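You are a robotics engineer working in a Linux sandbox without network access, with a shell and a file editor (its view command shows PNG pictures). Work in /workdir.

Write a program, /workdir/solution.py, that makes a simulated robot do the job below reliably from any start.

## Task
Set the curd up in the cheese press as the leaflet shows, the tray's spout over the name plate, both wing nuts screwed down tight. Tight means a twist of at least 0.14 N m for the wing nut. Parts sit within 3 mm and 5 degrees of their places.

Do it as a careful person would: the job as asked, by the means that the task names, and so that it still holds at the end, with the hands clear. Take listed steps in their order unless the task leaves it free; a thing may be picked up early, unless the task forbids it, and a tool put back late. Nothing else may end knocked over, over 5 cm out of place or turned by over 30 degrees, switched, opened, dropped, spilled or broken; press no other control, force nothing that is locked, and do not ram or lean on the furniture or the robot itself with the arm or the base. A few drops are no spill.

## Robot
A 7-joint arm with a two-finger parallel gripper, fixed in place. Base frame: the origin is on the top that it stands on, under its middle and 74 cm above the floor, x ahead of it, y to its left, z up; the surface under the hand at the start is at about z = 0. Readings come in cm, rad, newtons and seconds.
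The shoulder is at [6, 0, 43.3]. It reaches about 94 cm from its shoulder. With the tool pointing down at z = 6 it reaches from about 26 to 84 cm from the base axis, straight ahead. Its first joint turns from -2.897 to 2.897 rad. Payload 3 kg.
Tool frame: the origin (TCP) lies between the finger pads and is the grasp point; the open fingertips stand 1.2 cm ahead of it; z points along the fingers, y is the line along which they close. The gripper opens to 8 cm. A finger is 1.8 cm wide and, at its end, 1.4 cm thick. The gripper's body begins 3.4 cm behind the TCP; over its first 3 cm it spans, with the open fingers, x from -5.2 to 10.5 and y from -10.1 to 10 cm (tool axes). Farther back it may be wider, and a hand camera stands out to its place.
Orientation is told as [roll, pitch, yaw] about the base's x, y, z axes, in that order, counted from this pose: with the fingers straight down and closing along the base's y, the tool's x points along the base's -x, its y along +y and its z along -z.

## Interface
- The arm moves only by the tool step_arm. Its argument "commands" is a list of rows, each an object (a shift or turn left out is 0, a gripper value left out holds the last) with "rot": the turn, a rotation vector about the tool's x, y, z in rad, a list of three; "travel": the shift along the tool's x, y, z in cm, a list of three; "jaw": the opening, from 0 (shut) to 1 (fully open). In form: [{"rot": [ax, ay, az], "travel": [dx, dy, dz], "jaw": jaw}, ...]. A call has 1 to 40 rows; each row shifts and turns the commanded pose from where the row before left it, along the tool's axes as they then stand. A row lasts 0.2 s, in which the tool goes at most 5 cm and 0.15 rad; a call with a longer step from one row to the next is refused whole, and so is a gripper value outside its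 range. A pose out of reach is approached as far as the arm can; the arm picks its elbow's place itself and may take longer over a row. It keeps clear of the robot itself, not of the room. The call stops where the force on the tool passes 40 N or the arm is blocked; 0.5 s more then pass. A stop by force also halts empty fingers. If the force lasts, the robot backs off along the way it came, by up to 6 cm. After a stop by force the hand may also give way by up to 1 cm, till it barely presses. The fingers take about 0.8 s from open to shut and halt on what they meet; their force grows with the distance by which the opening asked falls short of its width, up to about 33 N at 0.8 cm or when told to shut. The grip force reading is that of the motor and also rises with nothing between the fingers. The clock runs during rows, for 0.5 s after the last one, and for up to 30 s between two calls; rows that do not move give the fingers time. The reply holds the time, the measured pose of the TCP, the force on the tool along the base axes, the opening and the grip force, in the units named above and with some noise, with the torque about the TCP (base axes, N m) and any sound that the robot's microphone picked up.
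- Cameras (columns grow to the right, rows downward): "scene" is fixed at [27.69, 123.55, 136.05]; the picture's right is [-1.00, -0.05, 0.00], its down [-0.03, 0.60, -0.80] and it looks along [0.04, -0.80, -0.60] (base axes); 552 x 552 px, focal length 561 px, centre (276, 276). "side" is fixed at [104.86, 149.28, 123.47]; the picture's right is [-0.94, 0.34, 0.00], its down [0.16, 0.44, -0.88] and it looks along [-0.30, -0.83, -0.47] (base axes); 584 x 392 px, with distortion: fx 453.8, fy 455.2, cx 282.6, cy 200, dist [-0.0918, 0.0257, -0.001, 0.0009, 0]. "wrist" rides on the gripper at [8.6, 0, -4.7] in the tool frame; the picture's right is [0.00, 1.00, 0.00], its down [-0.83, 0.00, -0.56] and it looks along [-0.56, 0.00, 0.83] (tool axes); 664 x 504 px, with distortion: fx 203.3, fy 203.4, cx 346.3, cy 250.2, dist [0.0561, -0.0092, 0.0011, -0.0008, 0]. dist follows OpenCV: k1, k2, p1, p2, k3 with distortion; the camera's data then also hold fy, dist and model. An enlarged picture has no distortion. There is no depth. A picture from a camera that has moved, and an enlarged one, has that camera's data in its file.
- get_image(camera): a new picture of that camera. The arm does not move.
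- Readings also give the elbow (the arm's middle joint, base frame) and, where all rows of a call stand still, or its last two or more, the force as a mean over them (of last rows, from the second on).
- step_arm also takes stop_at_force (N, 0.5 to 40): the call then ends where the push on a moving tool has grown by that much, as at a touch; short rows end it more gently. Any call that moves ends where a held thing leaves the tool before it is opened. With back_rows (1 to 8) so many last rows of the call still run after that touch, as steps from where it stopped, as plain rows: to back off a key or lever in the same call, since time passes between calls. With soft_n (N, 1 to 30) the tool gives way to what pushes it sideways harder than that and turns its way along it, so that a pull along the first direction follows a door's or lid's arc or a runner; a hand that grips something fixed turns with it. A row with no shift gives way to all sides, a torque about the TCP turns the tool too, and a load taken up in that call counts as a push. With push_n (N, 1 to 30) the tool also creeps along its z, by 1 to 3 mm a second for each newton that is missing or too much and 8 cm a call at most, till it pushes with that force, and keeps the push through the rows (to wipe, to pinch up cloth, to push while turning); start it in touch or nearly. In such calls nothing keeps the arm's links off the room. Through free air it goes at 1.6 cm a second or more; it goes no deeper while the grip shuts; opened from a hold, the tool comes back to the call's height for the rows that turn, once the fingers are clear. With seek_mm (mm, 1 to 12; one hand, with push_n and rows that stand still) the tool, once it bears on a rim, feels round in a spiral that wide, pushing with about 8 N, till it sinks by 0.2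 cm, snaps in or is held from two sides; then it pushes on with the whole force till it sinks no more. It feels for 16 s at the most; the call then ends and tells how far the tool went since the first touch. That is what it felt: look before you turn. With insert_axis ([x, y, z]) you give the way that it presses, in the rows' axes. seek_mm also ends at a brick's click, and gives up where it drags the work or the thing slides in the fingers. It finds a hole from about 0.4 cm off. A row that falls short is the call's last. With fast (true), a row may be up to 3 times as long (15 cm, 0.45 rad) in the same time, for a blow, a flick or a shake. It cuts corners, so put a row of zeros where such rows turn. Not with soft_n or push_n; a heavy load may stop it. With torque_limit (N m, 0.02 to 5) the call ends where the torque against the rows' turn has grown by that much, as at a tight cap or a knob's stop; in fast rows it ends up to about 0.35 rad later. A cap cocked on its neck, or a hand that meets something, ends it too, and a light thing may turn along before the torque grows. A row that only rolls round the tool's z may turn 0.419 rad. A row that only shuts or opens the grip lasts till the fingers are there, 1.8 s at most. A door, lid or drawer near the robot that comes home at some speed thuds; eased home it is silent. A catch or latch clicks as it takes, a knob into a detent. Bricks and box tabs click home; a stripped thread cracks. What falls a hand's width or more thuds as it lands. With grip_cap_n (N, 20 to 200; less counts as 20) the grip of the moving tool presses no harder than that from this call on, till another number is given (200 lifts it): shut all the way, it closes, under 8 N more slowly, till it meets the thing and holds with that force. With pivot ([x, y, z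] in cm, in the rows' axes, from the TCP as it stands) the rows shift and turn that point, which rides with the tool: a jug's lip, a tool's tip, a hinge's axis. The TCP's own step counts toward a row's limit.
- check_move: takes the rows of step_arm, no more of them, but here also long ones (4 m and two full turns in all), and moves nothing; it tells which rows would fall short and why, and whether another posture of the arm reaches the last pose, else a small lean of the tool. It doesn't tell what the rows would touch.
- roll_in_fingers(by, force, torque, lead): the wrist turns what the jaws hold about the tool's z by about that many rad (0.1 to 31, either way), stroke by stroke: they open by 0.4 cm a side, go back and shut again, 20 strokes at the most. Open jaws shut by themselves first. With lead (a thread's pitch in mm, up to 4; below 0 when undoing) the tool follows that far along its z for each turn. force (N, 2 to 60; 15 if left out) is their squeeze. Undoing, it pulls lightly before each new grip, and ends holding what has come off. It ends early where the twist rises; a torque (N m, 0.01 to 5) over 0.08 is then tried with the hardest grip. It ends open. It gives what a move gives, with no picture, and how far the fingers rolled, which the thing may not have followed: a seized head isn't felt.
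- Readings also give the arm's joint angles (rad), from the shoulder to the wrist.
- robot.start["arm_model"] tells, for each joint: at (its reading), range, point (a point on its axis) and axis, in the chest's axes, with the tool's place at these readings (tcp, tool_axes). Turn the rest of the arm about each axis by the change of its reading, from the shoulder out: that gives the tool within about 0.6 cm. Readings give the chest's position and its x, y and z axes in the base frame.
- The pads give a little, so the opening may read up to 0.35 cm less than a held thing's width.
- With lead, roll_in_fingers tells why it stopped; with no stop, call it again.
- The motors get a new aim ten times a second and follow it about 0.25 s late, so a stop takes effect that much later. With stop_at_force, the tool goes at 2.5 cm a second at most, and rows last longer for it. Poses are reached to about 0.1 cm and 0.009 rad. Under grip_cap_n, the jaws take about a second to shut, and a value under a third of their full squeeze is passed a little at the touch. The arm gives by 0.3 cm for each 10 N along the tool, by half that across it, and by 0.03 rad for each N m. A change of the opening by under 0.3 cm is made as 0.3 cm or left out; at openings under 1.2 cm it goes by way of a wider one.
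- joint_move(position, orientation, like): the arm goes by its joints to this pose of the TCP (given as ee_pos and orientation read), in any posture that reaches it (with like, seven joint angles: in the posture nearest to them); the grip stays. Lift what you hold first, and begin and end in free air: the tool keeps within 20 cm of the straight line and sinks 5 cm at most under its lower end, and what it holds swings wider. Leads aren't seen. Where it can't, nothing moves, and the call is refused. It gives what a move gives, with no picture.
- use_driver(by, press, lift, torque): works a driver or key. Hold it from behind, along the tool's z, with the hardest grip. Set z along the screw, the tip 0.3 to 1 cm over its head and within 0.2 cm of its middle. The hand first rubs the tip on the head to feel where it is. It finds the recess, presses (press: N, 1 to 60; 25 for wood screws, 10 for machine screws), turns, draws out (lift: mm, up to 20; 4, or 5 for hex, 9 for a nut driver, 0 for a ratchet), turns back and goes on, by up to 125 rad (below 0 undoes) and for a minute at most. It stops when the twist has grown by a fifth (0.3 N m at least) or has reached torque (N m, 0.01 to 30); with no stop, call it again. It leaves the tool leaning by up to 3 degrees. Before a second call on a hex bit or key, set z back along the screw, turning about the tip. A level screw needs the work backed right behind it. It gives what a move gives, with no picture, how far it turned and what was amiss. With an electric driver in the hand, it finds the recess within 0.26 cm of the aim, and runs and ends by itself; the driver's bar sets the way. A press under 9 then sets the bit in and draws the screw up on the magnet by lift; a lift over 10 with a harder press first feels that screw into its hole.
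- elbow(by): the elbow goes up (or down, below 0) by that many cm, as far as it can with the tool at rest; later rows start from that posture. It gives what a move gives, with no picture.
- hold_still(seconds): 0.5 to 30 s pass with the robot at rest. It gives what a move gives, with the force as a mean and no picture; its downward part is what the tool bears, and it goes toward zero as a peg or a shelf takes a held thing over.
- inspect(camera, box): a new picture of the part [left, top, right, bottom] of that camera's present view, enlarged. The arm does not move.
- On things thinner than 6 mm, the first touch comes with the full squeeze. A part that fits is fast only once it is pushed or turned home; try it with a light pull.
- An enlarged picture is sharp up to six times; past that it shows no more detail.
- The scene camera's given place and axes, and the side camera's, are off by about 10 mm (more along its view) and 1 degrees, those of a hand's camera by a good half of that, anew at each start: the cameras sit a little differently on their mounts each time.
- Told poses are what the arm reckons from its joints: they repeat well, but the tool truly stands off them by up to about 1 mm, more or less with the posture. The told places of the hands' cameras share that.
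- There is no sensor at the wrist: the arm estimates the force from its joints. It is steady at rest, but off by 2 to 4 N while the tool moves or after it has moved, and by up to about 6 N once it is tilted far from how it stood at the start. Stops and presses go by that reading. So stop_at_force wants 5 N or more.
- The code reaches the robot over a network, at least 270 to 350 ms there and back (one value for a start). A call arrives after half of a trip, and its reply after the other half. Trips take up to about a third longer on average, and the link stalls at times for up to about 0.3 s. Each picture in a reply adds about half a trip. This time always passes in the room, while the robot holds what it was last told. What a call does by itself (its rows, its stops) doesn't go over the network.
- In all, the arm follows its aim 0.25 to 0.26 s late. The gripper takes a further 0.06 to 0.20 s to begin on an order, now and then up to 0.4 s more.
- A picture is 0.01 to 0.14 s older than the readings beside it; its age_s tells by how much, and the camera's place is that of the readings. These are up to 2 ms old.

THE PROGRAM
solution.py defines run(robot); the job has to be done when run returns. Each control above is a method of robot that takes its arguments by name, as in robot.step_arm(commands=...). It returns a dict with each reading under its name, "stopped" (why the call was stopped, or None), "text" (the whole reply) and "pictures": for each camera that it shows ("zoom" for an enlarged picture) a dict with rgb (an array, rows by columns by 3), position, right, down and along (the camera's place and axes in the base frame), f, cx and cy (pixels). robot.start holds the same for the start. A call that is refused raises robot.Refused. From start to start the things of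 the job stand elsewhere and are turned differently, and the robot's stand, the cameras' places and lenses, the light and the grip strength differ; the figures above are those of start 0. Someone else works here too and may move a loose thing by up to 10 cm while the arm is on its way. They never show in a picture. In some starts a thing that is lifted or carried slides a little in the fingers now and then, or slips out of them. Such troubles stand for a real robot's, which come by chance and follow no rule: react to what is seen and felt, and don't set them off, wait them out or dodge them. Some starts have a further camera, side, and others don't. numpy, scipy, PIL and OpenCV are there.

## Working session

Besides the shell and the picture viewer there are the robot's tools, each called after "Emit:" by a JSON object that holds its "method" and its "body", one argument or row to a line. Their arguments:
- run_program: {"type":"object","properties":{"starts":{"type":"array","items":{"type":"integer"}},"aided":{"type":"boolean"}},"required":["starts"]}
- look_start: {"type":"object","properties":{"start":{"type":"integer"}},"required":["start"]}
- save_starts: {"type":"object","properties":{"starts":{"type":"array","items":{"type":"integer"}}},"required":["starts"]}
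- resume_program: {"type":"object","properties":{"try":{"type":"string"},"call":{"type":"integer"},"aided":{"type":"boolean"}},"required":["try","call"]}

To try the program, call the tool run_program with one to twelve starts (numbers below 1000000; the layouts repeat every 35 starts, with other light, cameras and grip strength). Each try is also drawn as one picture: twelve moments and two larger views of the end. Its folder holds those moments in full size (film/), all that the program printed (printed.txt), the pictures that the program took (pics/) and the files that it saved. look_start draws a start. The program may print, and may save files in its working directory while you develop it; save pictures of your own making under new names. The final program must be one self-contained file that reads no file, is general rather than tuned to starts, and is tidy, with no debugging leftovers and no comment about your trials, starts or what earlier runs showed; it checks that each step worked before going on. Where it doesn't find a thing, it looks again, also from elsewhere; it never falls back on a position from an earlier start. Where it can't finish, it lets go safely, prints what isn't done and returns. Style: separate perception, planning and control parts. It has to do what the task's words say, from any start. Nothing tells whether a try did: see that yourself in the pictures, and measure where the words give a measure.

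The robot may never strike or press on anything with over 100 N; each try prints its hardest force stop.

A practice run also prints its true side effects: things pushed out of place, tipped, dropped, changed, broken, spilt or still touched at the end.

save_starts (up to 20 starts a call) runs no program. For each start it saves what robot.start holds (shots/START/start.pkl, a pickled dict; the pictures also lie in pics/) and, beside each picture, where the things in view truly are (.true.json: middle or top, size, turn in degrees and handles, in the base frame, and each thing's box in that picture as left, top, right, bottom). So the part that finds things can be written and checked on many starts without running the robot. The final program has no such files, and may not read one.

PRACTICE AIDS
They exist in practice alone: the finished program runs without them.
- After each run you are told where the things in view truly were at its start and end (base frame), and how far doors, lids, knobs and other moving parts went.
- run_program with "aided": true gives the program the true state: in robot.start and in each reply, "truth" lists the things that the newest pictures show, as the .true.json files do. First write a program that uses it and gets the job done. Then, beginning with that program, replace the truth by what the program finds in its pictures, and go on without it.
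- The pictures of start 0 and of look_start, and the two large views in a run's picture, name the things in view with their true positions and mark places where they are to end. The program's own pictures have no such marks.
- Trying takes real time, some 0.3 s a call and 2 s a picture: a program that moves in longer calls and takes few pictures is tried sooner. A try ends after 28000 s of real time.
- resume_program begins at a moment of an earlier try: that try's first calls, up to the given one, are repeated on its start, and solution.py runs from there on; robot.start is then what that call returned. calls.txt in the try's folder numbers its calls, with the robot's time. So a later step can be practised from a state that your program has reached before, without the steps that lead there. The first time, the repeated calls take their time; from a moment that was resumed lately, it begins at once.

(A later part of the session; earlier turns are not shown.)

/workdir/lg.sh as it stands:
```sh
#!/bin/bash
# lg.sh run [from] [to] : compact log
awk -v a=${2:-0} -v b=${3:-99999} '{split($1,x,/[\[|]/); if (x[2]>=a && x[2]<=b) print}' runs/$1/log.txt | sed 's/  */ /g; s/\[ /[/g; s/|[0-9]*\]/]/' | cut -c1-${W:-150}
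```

```bash
cd /workdir; W=250 ./lg.sh 029_start55 | head -80; wc -l src/*
```

```text
[131] STEP mould 0 cpu 1
[139] exam mould at [-16.57 -19.21 4.23] axis [-0. -0.31 0.95] [0.76, 0.65]
[139] plan seat=True 0.5+0.4 tilt 18>0 lean 0 grip [0. 0. 5.3] w 7.4 cpu 1
[142] SHORT 8/10 at [13.83 32.41 12.11] miss 0.1 q [1.43 0.15 -0.13 2.82 -0.48 0.28 1.33] > [2.34 0.44 -0.77 2.87 -0.03 -0.03 2.07] goal [13.73 32.32 11.67] ["out of reach, approached as far as the arm can: row 10 (row 10: the arm would meet the robo
[144] SHORT 4/6 at [13.74 32.49 12. ] miss 0.1 q [2.25 0.34 -0.74 2.86 -0.01 0.08 1.58] > [2.33 0.45 -0.75 2.87 0.01 -0.03 2.06] goal [13.73 32.32 11.67] ["out of reach, approached as far as the arm can: row 6 (row 6: the arm would meet the robot's b
[146] SHORT 3/6 at [13.84 32.47 12.16] miss 0.4 q [2.22 0.33 -0.74 2.86 -0.07 0.07 1.62] > [2.33 0.44 -0.73 2.87 0.12 -0.02 1.91] goal [13.73 32.32 11.67] ["out of reach, approached as far as the arm can: row 5 (row 5: the arm would meet the robot's 
[147] Setback with the mould: the arm fell short of a pose
[147] Stopped, as the mould gave too many setbacks. Not done: seat a mould, seat a follower, seat a block, seat a crossbar, seat a spring, seat a spring, seat a washer, seat a washer, seat a wing nut, seat a wing nut, tighten a wing nut, tighten a wi
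[147] END cpu 3
   363 src/a_geometry.py
   161 src/b_shapes.py
   188 src/b_z_kinds.py
   209 src/c_view.py
   429 src/d_search.py
   151 src/e_arm.py
   426 src/f_plan.py
   355 src/g_control.py
   259 src/h_job.py
   101 src/h_screw.py
   141 src/i_run.py
  2783 total
```

```bash
cd /workdir; W=900 ./lg.sh 029_start55 | grep SHORT; cat src/e_arm.py src/f_plan.py
```

```text
[142] SHORT 8/10 at [13.83 32.41 12.11] miss 0.1 q [1.43 0.15 -0.13 2.82 -0.48 0.28 1.33] > [2.34 0.44 -0.77 2.87 -0.03 -0.03 2.07] goal [13.73 32.32 11.67] ["out of reach, approached as far as the arm can: row 10 (row 10: the arm would meet the robot's body; short by 0.4 cm and 0.105 rad)"]
[144] SHORT 4/6 at [13.74 32.49 12. ] miss 0.1 q [2.25 0.34 -0.74 2.86 -0.01 0.08 1.58] > [2.33 0.45 -0.75 2.87 0.01 -0.03 2.06] goal [13.73 32.32 11.67] ["out of reach, approached as far as the arm can: row 6 (row 6: the arm would meet the robot's body; short by 0.4 cm and 0.105 rad)"]
[146] SHORT 3/6 at [13.84 32.47 12.16] miss 0.4 q [2.22 0.33 -0.74 2.86 -0.07 0.07 1.62] > [2.33 0.44 -0.73 2.87 0.12 -0.02 1.91] goal [13.73 32.32 11.67] ["out of reach, approached as far as the arm can: row 5 (row 5: the arm would meet the robot's body; short by 0.2 cm and 0.052 rad)"]


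# ======================================================================================
# Planning: what the arm reaches and which way it goes
# ======================================================================================

FLANGE_BACK, WRIST_OFFSET, LINK_RADIUS = 20.7, 8.8, 6.2
WRIST_SPAN, FULL_FOLD, FULL_STRETCH = (27.0, 69.0), 20.0, 71.3


def spin(axes, angles):
    """Rotation matrices about one axis for many angles."""
    k = np.cross(np.eye(3), axes)
    return (np.eye(3) + np.sin(angles)[:, None, None] * k
            + (1 - np.cos(angles))[:, None, None] * (k @ k))


class Kinematics:
    def __init__(self, start):
        model = start["arm_model"]
        chest = Pose(start["chest position"], np.array(start["chest axes"]).T)
        self.zero = np.array(model["at"])
        self.low, self.high = np.array(model["range"]).T
        self.points = chest(model["point"])
        self.axes = unit(np.array(model["axis"]) @ chest.R.T)
        self.tool = chest @ Pose(model["tcp"], np.array(model["tool_axes"]).T)
        self.shoulder = self.points[0]

    def forward(self, joints):
        """For rows of joint angles: joint points, joint axes, tool places and tool axes."""
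        R, t = np.tile(np.eye(3), (len(joints), 1, 1)), np.zeros((len(joints), 3))
        points, axes = [], []
        for i, (point, axis) in enumerate(zip(self.points, self.axes)):
            points.append(R @ point + t)
            axes.append(R @ axis)
            R = R @ spin(axis, joints[:, i] - self.zero[i])
            t = points[-1] - R @ point
        return np.stack(points, 1), np.stack(axes, 1), R @ self.tool.p + t, R @ self.tool.R

    def polar(self, pose):
        """A tool pose as azimuth, radius, height, roll and two angles of lean."""
        x, y = pose.p[:2] - self.shoulder[:2]
        azimuth = np.arctan2(y, x)
        relative = turn(-Z * azimuth) @ pose.R @ FINGERS_DOWN
        lean = swing(Z, relative[:, 2])
        roll = (rotvec(lean.T @ relative)[2] + 135 * DEG) % (2 * np.pi) - 135 * DEG
        return np.r_[azimuth, np.hypot(x, y), pose.p[2], roll, rotvec(lean)[:2]]

    def from_polar(self, polar):
        azimuth, radius, height, roll = polar[:4]
        radial = turn(Z * azimuth)
        return Pose(np.r_[self.shoulder[:2] + radius * radial[:2, 0], height],
                    radial @ turn(np.r_[polar[4:], 0]) @ turn(Z * roll) @ FINGERS_DOWN)

    def wrist_span(self, pose):
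        """How far from the shoulder the wrist stands, with the elbow up."""
        flange = pose.p - FLANGE_BACK * pose.axis - self.shoulder
        inward = -unit(np.r_[flange[:2], 0]) - 0.3 * Z * (pose.axis[:2] @ unit(flange[:2]))
        return np.linalg.norm(flange + WRIST_OFFSET * unit(inward - pose.axis * (inward @ pose.axis)))

    def within_span(self, pose, least, most):
        """The pose, moved toward or away from the shoulder till the arm reaches it."""
        outward = unit(np.r_[pose.p[:2] - self.shoulder[:2], 0])
        for _ in range(60):
            span = self.wrist_span(pose)
            if least <= span <= most:
                break
            pose = pose.shifted(outward * (0.4 if span < least else -0.4))
        return pose

    def solve(self, poses):
        """Joint angles with the elbow as high as the limits allow, and each one's strain.

        The strain is 0 for an easy pose, about 1 for an awkward one, infinite out of reach.
        """
        places, frames = np.array([p.p for p in poses]), np.array([p.R for p in poses])
        polar = np.array([self.polar(p) for p in poses])
        joints = np.tile([0, 0.3, 0, 2.1, 0, 0.75, 0], (len(poses), 1))
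        joints[:, 0], joints[:, 6] = polar[:, 0], -polar[:, 3]
        scale = np.r_[np.ones(3), np.full(3, 25.0)]
        for step in range(30):
            joints = np.clip(joints, self.low + 0.03, self.high - 0.03)
            points, axes, tcp, R = self.forward(joints)
            miss = scale * np.c_[places - tcp, rotvec(frames @ R.transpose(0, 2, 1))]
            J = (scale * np.concatenate([np.cross(axes, tcp[:, None] - points), axes], 2))
            inverse = J @ np.linalg.inv(J.transpose(0, 2, 1) @ J + 2.0 * np.eye(6))
            wish = self._crowding(joints) * -1.5
            wish[:, 2] -= 0.3 * joints[:, 2]
            wish *= step < 22
            change = wish + np.einsum("nij,nj->ni", inverse, miss - np.einsum("nij,ni->nj", J, wish))
            joints = joints + change / np.maximum(1, np.abs(change).max(1, keepdims=True) / 0.4)
        strain = (np.abs(joints[:, 2] * np.sin(joints[:, 1])) + 0.3 * np.abs(joints[:, 2])
                  + 6 * (self._crowding(joints) ** 2).sum(1)
                  + 3 * np.maximum(joints[:, 3] - 2.8, 0) + 2 * np.maximum(1.0 - joints[:, 3], 0))
        strain[(np.linalg.norm(miss, axis=1) > 0.15) | (joints[:, 3] < 0.68)] = np.inf
        return joints, strain

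    def _crowding(self, joints):
        crowding = (np.maximum(joints - (self.high - 0.45), 0)
                    + np.minimum(joints - (self.low + 0.45), 0))
        crowding[:, 3] = 0
        return crowding

    def sweep(self, start, end):
        """The tool's poses while the joints turn evenly from start to end."""
        _, _, places, frames = self.forward(np.linspace(start, end, 12))
        return [Pose(p, R) for p, R in zip(places, frames)]

    def elbow_height(self, joints):
        return self.forward(joints[None])[0][0, 3, 2]

    def link_balls(self, joints):
        """Centres of balls, LINK_RADIUS wide, that cover the forearm and wrist."""
        points, axes, _, _ = self.forward(joints)
        elbow, wrist, side = points[:, 3], points[:, 5], axes[:, 5]
        balls = [wrist + s * (elbow - wrist) + d * side
                 for s in (0, 0.15, 0.3, 0.5, 0.75, 1) for d in (0, 6.5 * (s < 0.6))]
        return np.stack(balls, 1)


def straight(start, end, step=1.0, turn_step=0.1):
    """Poses along the straight way from start (left out) to end."""
    twist = end.twist_from(start)
    count = int(np.ceil(max(np.linalg.norm(twist[:3]) / step,
                            np.linalg.norm(twist[3:]) / turn_step, 1e-6)))
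    return [start.nudged(twist * (i + 1) / count) for i in range(count)]


def arched(kinematics, start, end, height, fold=WRIST_SPAN[0], step=3.5, turn_step=0.12):
    """Poses that rise from start to a height, go round the shoulder and sink to end.

    They bulge outward where the wrist would come nearer to the shoulder than fold.
    """
    rise = start.shifted(Z * max(0.0, height - start.p[2]))
    sink = end.shifted(Z * max(0.0, height - end.p[2]))
    a, b = kinematics.polar(rise), kinematics.polar(sink)
    count = int(np.ceil(max(np.linalg.norm((b - a)[:3] * (max(a[1], b[1]), 1, 1)) / step,
                            (abs((b - a)[[0, 3]].sum()) + np.linalg.norm((b - a)[4:])) / turn_step,
                            1e-6)))
    poses = (straight(start, rise, step)
             + [kinematics.from_polar(a + (b - a) * (i + 1) / count) for i in range(count)]
             + straight(sink, end, step))
    spans = kinematics.wrist_span(start), kinematics.wrist_span(end)
    limited = []
    for pose in poses[:-1]:
        room = [0.3 * np.linalg.norm(pose.p - p.p) for p in (start, end)]
        least = min(fold, spans[0] + room[0], spans[1] + room[1])
        most = max(WRIST_SPAN[1], spans[0] - room[0], spans[1] - room[1])
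        limited.append(kinematics.within_span(pose, least - 0.1, most + 0.1))
    return limited + [end]



# ======================================================================================
# Planning: where to look from, how to take a part and where to put it
# ======================================================================================

HAND_POINTS = surface_points(hand_solids(), 1.1)
FINGER_POINTS = surface_points(finger_solids(0.0)[3:], 0.45)
WRIST_RANGE = np.vstack([radius * yaws(32)[:, 0] for radius in (8, 12)]) - FLANGE_BACK * Z
EASY = 6.0
STEEPEST = np.cos(66 * DEG)
STARTING_TURN = 112 * DEG


def finger_points(opening):
    right = FINGER_POINTS + Y * opening / 2
    return np.vstack([right, right * (1, -1, 1)])


def carried(poses, points):
    """The points, given in the tool's axes, at each of the tool's poses."""
    places, frames = np.array([p.p for p in poses]), np.array([p.R for p in poses])
    return points @ frames.transpose(0, 2, 1) + places[:, None]


def crowding(room):
    """The cost of having only so many cm of room."""
    return np.where(room > 0.1, 0.3 / np.clip(room, 0.1, 1.5) - 0.2, np.inf)


def alike(part):
    """Poses at which the part would look the same; round parts are taken by steps."""
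    pose = part.pose
    if not part.kind.turns and abs(pose.axis[2]) < 0.9999:
        level = unit(np.cross(Z, pose.axis))
        pose = Pose(pose.p, np.array([np.cross(level, pose.axis), level, pose.axis]).T)
    ends = [pose] + [pose @ Pose(2 * part.shape.middle, turn(Y * np.pi))] * part.kind.reversible
    return [end @ Pose(R=R) for end in ends for R in yaws(part.kind.turns or 24)]


def pinches(part):
    """Grips that suit a part just as it lies, for when none of its own can be had."""
    points = part.pose(surface_points(part.shape.solids, 0.07 * part.shape.reach)) - part.middle
    found = []
    for heading, tilt, roll in itertools.product(range(0, 360, 15), (-25, 0, 25, 45), (-15, 0, 15)):
        R = tool_axes(heading * DEG, tilt * DEG) @ turn(X * roll * DEG)
        local = points @ R
        for x, depth in itertools.product((-0.7, 0, 0.7), (0.4, 0.8, 1.2, 1.6)):
            q = local + (x, 0, depth)
            inset = np.minimum(0.85 - np.abs(q[:, 0]), np.minimum(q[:, 2] + 0.45, 1.15 - q[:, 2]))
            touched, firm = q[inset > 0], q[inset > 0.2]
            if len(firm) < 8:
                continue
            ends = [firm[s * firm[:, 1] > (s * firm[:, 1]).max() - 0.1].mean(0) for s in SIDES]
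            width, skew = np.ptp(touched[:, 1]), angle(ends[1] - ends[0], Y)
            edgy = width - np.ptp(firm[:, 1])
            centre = (touched[:, 1].max() + touched[:, 1].min()) / 2
            passing = np.abs(q[np.abs(q[:, 0]) < 1.1, 1] - centre).max() - width / 2
            if 0.3 < width < 7.4 and skew < 0.4 and edgy < 0.3 and passing < 0.45:
                tool = Pose(part.middle - R @ (x, -centre, depth), R)
                found.append(Grip(part.pose.inv() @ tool, width,
                                  3 * skew + 3 * edgy + abs(x) + depth, False))
    return found


def tip_grips(nut):
    """Level grips across the wing tips of a lying nut, which rests on its hub and one tip."""
    along, corners = unit(nut.pose.axis * (1, 1, 0)), nut.corners
    across = corners @ np.cross(Z, along)
    tips, found = corners[[across.argmin(), across.argmax()]], []
    for flip, tilt, gap in itertools.product((0, np.pi), range(-25, 66, 5), (0.09, 0.2)):
        R = tool_axes(np.arctan2(along[1], along[0]) + flip, tilt * DEG)
        level = corners[:, 2].min() + gap - (FINGER_POINTS @ R[2]).min()
        places = np.r_[tips.mean(0)[:2], level] + np.arange(-1, 1, 0.04)[:, None] * along
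        x, _, z = np.abs((tips - places[:, None]) @ R - 0.36 * Z).T
        inset = np.minimum(np.minimum(0.89 - x, 0.83 - z), (1.48 - x - z) * 0.7).min(0)
        if inset.max() > 0.12:
            found.append(Grip(nut.pose.inv() @ Pose(places[inset.argmax()], R), np.ptp(across),
                              12 * max(0.0, 0.3 - inset.max()), False))
    return found


def plumb(pose, other):
    """Whether a pose lies straight over or under another."""
    return np.abs(pose.twist_from(other)) @ (1, 1, 0, 10, 10, 10) < 0.6


def turned_about(place, pose, by):
    """The pose, turned about the upright line through a place."""
    return Pose(place, turn(Z * by)) @ pose.shifted(-place)


def seat_of(step, press):
    return press.pose @ Pose([step.side * POST_X, 0, step.kind.seat])


def sits_in_place(step, part, press):
    """Whether a part, as it was seen, sits on its seat.

    One that a post or a bore guides can be at the right height nowhere else, and it may rock
    there till the springs bear on it.
    """
    kind, seat = step.kind, seat_of(step, press)
    off, turned = part.pose.p - seat.p, heading(seat.R.T @ part.pose.R)
    low, high = (-1.0, 0.6) if kind is NUT_KIND else (-0.5, 0.5)
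    aside, lean = {TRAY_KIND: (0.4, 3.5), CURD_KIND: (0.3, 4.5), MOULD_KIND: (0.4, 4.5),
                   FOLLOWER_KIND: (0.6, 4.5), BLOCK_KIND: (0.6, 6)}.get(kind, (0.7, 10))
    if kind in (TRAY_KIND, CROSSBAR_KIND) and np.cos(kind.turns * turned) < np.cos(
            kind.turns * 5 * DEG):
        return False
    return (np.linalg.norm(off[:2]) < aside and low < off[2] < high
            and angle(part.pose.axis, Z) < lean * DEG)


@dataclasses.dataclass
class Choice:
    """A pose for the tool with its cost, and the pose that the part then has."""
    cost: float = np.inf
    tool: Pose = None
    part: Pose = None
    grip: Grip = None


@dataclasses.dataclass
class Transfer:
    """A way to take a part and put it down: on its seat, or on the board to be taken anew."""
    cost: float = np.inf
    pick: Choice = None
    put: Choice = None
    to_seat: bool = False

    def __bool__(self):
        return self.pick is not None


def cheapest(choices, further_cost, limit=np.inf):
    """The choice that costs least once further_cost is added, if any costs under limit."""
    choices, found = sorted(choices, key=lambda choice: choice.cost), Choice()
    for k in range(0, len(choices), 48):
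        batch = [c for c in choices[k:k + 48] if c.cost < min(limit, found.cost - 0.15)]
        if not batch:
            break
        for choice, extra in zip(batch, further_cost([c.tool for c in batch])):
            if choice.cost + extra < min(limit, found.cost):
                found = dataclasses.replace(choice, cost=choice.cost + extra)
    return found


def summed(*costs):
    """A cost of poses that asks each later cost only for the poses still possible."""
    def total(poses):
        sums = np.zeros(len(poses))
        for cost in costs:
            possible = np.flatnonzero(np.isfinite(sums))
            if len(possible):
                sums[possible] += cost([poses[i] for i in possible])
        return sums
    return total


class Planner:
    def __init__(self, kinematics, scene):
        self.kinematics, self.scene = kinematics, scene
        self.unreached = []

    def link_room(self, joints, shift=0.0):
        """How far the forearm keeps from everything, for rows of joint angles."""
        scene, balls = self.scene, self.kinematics.link_balls(joints) + shift
        tall = [body for body in [scene.press, *scene.leaflets, *scene.loose]
                if body.corners[:, 2].max() > 4]
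        return np.min([balls[..., 2] - scene.ground.under(balls).clip(0, 5)]
                      + [body.distance(balls) for body in tall], axis=(0, 2)) - LINK_RADIUS

    def posture_cost(self, poses):
        joints, cost = self.kinematics.solve(poses)
        for other in self.unreached:
            apart = np.abs([p.twist_from(other) for p in poses]) / (2, 2, 2, 0.2, 0.2, 0.2)
            cost[apart.max(1) < 1] = np.inf
        return cost + crowding(0.5 * (self.link_room(joints) - 0.5))

    def way_out(self, tool):
        """Straight up within the fingers' plane; along the fingers where the stand overhangs."""
        column = tool(finger_points(6.0))[:, None] + np.arange(0, 12, 3)[:, None] * Z
        if self.scene.stand.distance(column).min() < 0.7:
            return -tool.axis
        return unit(Z - tool.R[:, 1] * tool.R[2, 1])

    def hand_cost(self, bodies, held=()):
        """The cost of tool poses among some bodies, for fingers that close round what is held."""
        scene = self.scene
        for_fingers = scene.standing.with_bodies(bodies)
        for_hand = for_fingers.with_bodies([scene.stand, *held])

        def cost(opening, width):
            def fingers(poses):
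                points = carried(poses, finger_points(opening))
                shut = for_fingers.gaps(carried(poses, finger_points(width)))[0]
                room = np.minimum(for_fingers.clearance(points), scene.stand.distance(points).min(1))
                return crowding(room * (shut > 0.03)) + in_cloth(points)

            def hand(poses):
                points = carried(poses, HAND_POINTS)
                room = for_hand.clearance(points)
                return np.where(room < 0.24, np.inf, crowding(room - 0.35).clip(0, 7)) + in_cloth(points)

            return summed(fingers, hand, self.posture_cost)

        def in_cloth(points):
            return (scene.cloth.under(points) - points[..., 2]).max(1).clip(0) ** 2

        return cost

    def viewpoint(self, points, distance, now, slant=0.0, earlier=(), towards=None):
        """A tool pose from which the camera sees the points, slant away from straight down.

        Its line of sight differs from the earlier ones, and is near towards if that is given.
        """
        target, choices = points.mean(0), []
        azimuth = self.kinematics.polar(Pose(target))[0]
        for yaw, tilt, aside in itertools.product(range(-90, 181, 30), (-15, 0, 12, 24), (8, 20, 32)):
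            R = tool_axes(azimuth + yaw * DEG, tilt * DEG)
            sight = R @ turn(Y * -aside * DEG) @ Z
            cost = (4 * (angle(sight, -Z) - slant) ** 2
                    + sum(4 * max(0, 0.7 - angle(sight, other)) for other in earlier)
                    + (0 if towards is None else 6 * angle(sight, towards) ** 2)
                    + 0.12 * np.linalg.norm(rotvec(R @ now.R.T)))
            for scale in (1.0, 1.25, 1.6):
                place = target - scale * distance * sight - R @ CAMERA_IN_TOOL.p
                choices.append(Choice(cost + 1.5 * (scale - 1), Pose(place, R)))
        relief = self.scene.everything()
        hand = np.vstack([HAND_POINTS[::2], finger_points(FULL_OPENING)[::2]])
        screens = [body for body in self.scene.screens + self.scene.loose
                   if np.linalg.norm(body.middle - target) > 2]

        def room(poses):
            return np.where(relief.gaps(carried(poses, hand))[-1] > 2.5, 0, np.inf)

        def hidden(poses):
            eyes = np.repeat(carried(poses, CAMERA_IN_TOOL.p[None]), len(points), 1).reshape(-1, 3)
            covered = [body.hides(np.tile(points, (len(poses), 1)), eyes) for body in screens]
            return 4 * np.any(covered, axis=0).reshape(len(poses), -1).mean(1)

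        return cheapest(choices, summed(room, hidden, self.posture_cost)).tool

    def keeps_clear(self, opening, held, over):
        """A test of whether the hand, and what it holds, passes so far over everything."""
        points = np.vstack([HAND_POINTS[::2], finger_points(opening)[::3]]
                           + ([held.pose(held.shape.skin)] if held else []))
        relief = self.scene.everything()
        return lambda poses: all((relief.gaps(carried(poses[k:k + 20], points))[-1] > over).all()
                                 for k in range(0, len(poses), 20))

    def route(self, start, end, opening, held=None):
        """The lowest arch from start to end that keeps clear of everything, else the highest.

        The wrist gets room all round the tool, as the elbow may drift on the way.
        """
        clear = self.keeps_clear(opening, held, 1.0)
        for fold, height in itertools.product((WRIST_SPAN[0], FULL_FOLD),
                                              np.arange(min(start.p[2], end.p[2], 47), 48, 2.5)):
            poses = arched(self.kinematics, start, end, height, fold)
            between = [p for a, b in zip([start] + poses, poses) for p in straight(a, b, 1.5, 0.12)
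                       if not (plumb(p, start) or plumb(p, end))]
            if not between or (self.scene.standing.gaps(carried(between, WRIST_RANGE))[-1].min()
                               > LINK_RADIUS and clear(between)):
                break
        return poses

    def insertion(self, step, grip, cost=None, limit=np.inf):
        """The best pose in which to let a part go over its seat."""
        kind, seat = step.kind, seat_of(step, self.scene.press)
        cost = cost or self.hand_cost(self.scene.loose)
        count = kind.turns if kind in (TRAY_KIND, CROSSBAR_KIND) else 24
        choices = [Choice(1.2 * drop, pose @ grip.tool, pose, grip)
                   for drop in {0, kind.drop / 2, kind.drop} for R in yaws(count)
                   for pose in [seat @ Pose(drop * Z, R)]]
        costs = [cost(grip.release, grip.width)]
        if kind is TRAY_KIND:
            costs.append(lambda poses: self.kinematics.solve(
                [pose.shifted(POST_TOP * Z) for pose in poses])[1].clip(0, 3))
        if kind is NUT_KIND:
            costs.append(lambda poses: self.posture_cost(
                [turned_about(seat.p, pose, -STARTING_TURN) for pose in poses]))
        return cheapest(choices, summed(*costs), limit)

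    def free_spots(self, part, relief):
        """Some places on the board with room for the part, the roomiest and handiest first."""
        spots = self.scene.board.pose(np.mgrid[-30:31:2.0, -16:13:2.0, BOARD_TOP:2].reshape(3, -1).T)
        radii = np.arange(0.0, 13, 0.75)
        rise = relief.under(spots[:, None, None] + radii[:, None, None] * yaws(32)[:, 0]) - BOARD_TOP
        flat, free = (np.where(blocked.any(2), radii[:, None].T, 13).min(1)
                      for blocked in (np.abs(rise) > 0.2, rise > 0.2))
        radius = np.linalg.norm(spots[:, :2] - self.kinematics.shoulder[:2], axis=1)
        merit = (free + np.minimum(flat, 5) - 0.25 * np.abs(radius - 47)
                 - 0.04 * np.linalg.norm(spots - part.middle, axis=1))
        long = part.kind is CROSSBAR_KIND
        chosen = []
        for k in np.argsort(-merit):
            if (flat[k] > (2 if long else min(part.shape.reach, 6) + 0.7)
                    and all(np.linalg.norm(spots[k] - other) > 5 for other in chosen)):
                chosen.append(spots[k])
        return chosen[:12 if long else 4]

    def putting_aside(self, part, bodies):
        """A planner of where to let a part go on the board: upright, or in some attitude."""
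        relief = self.scene.standing.with_bodies([self.scene.stand, *bodies])
        spots, cost = self.free_spots(part, relief), self.hand_cost(bodies)
        outline = part.shape.skin[::3] * 1.05

        def attitudes_for(grip):
            closing, most = grip.tool.R[:, 1], part.kind.settles * DEG
            for base in (np.eye(3), swing(closing, unit(closing * (1, 1, 0)))):
                for lean in np.unique(np.linspace(-most, most, 9)):
                    R = turn(base @ closing * lean) @ base
                    if angle(R[:, 2], Z) <= most + 0.01:
                        yield 1.5 * (angle(R[:, 2], Z) / max(most, 0.1)) ** 2, R

        def plan(grip, attitude=None, limit=np.inf, turns=yaws(12)):
            choices = []
            for price, R in attitudes_for(grip) if attitude is None else [(0.0, attitude)]:
                if (R @ grip.tool.R)[2, 2] > -STEEPEST or price > limit:
                    continue
                height = 0.06 - (part.shape.corners @ R[2]).min()
                poses = [Pose(spot + height * Z, yaw) @ Pose(R=R) for spot in spots
                         for yaw in self.scene.board.pose.R @ turns]
                levels = relief.under(carried(poses, outline)) if poses else []
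                choices += [Choice(price + 0.1 * (k // 12), pose @ grip.tool, pose, grip)
                            for k, (pose, level) in enumerate(zip(poses, levels))
                            if level.max() < BOARD_TOP + 0.2 and level.mean() > 0.9 * BOARD_TOP]
            return cheapest(choices, cost(grip.release, grip.width), limit)

        return plan

    def best_transfer(self, part, grips, poses, putting, limit=np.inf):
        """The transfer with the grip that serves both taking and putting best."""
        options = []
        for grip in grips:
            frames = [(pose, pose.R @ grip.tool.R) for pose in poses]
            choices = [Choice(grip.cost + 0.6 * (1 + R[2, 2]) + 5 * R[2, 1] ** 2,
                              pose @ grip.tool, pose, grip)
                       for pose, R in frames if R[2, 2] < -STEEPEST and abs(R[2, 1]) < 0.45]
            options += [choices] * bool(choices)
        cost, found = self.hand_cost(self.scene.others(part), [part]), Transfer()
        for choices in sorted(options, key=lambda choices: min(c.cost for c in choices)):
            grip, room = choices[0].grip, min(limit, found.cost - 0.2)
            pick = cheapest(choices, cost(grip.opening, grip.width), room)
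            put = putting(pick, room - pick.cost) if pick.tool else Choice()
            if put.tool:
                found = Transfer(pick.cost + put.cost, pick, put)
        return found

    def direct(self, part, step):
        cost = self.hand_cost(self.scene.others(part))
        found = self.best_transfer(part, [g for g in part.kind.grips if g.final], alike(part),
                                   lambda pick, limit: self.insertion(step, pick.grip, cost, limit))
        return dataclasses.replace(found, to_seat=True)

    def standing_up(self, part, limit=np.inf):
        """The transfer that stands a part upright on a free spot."""
        plan = self.putting_aside(part, self.scene.others(part))

        def upright(pick, most):
            return plan(pick.grip, None, most)

        found = self.best_transfer(part, part.kind.grips, alike(part), upright, limit)
        if part.kind is NUT_KIND and abs(part.pose.axis[2]) < 0.6:
            found = self.best_transfer(part, tip_grips(part), [part.pose], upright,
                                       min(limit, found.cost)) or found
        return found

    def relocation(self, part, easy, limit=np.inf):
        """The transfer that brings a part to a free spot: upright if it can, else as it lies."""
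        plan, found = self.putting_aside(part, self.scene.others(part)), self.standing_up(part, limit)

        def as_it_lies(pick, most):
            return plan(pick.grip, pick.part.R, most)

        if found.cost > easy:
            found = self.best_transfer(part, part.kind.grips, alike(part), as_it_lies,
                                       min(limit, found.cost) - 3.5) or found
        if not found and limit == np.inf:
            found = self.best_transfer(part, pinches(part), [part.pose], as_it_lies)
        return found

    def laying_down(self, part, grip, upright, avoided=()):
        """Where to let a held part go: upright, or else so that it is easily stood up later."""
        plan = self.putting_aside(part, [*self.scene.loose, *avoided])
        found = plan(grip) if upright else Choice()
        if found.tool:
            return found
        attitude = part.pose.R
        if part.kind is NUT_KIND and part.pose.axis[2] < -0.9:
            attitude = turn(attitude[:, 0] * 30 * DEG) @ attitude
        for put in sorted((plan(grip, attitude, turns=R[None]) for R in yaws(12)),
                          key=lambda put: put.cost):
            if put.cost < found.cost > 0.8 * EASY:
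                later = self.standing_up(Part(part.kind, put.part), min(found.cost, 2 * EASY)).cost
                if put.cost + min(later, 2 * EASY) < found.cost:
                    found = dataclasses.replace(put, cost=put.cost + min(later, 2 * EASY))
        return found

    def transfer(self, part, step, moves=0):
        """How to take a part: straight to its seat, or first to a spot where it lies better.

        The more moves it has had already, the more awkward a grip may be.
        """
        easy, direct = EASY * (1 + moves), self.direct(part, step)
        if direct.cost < easy:
            return direct
        return self.relocation(part, easy, direct.cost - 3) or direct

    def among(self, loose):
        """A planner for the same scene with only these parts lying about."""
        scene = copy.copy(self.scene)
        scene.loose = loose
        return Planner(self.kinematics, scene)

    def in_the_way(self, part, step):
        """The neighbours that bar the way in which a part could otherwise be taken."""
        pick = self.among([part]).transfer(part, step).pick

        def bars(other):
            cost = self.among([other]).hand_cost([other], [part])
            return np.isinf(cost(pick.grip.opening, pick.grip.width)([pick.tool])[0])

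        return [other for other in self.scene.others(part) if pick and bars(other)]
```

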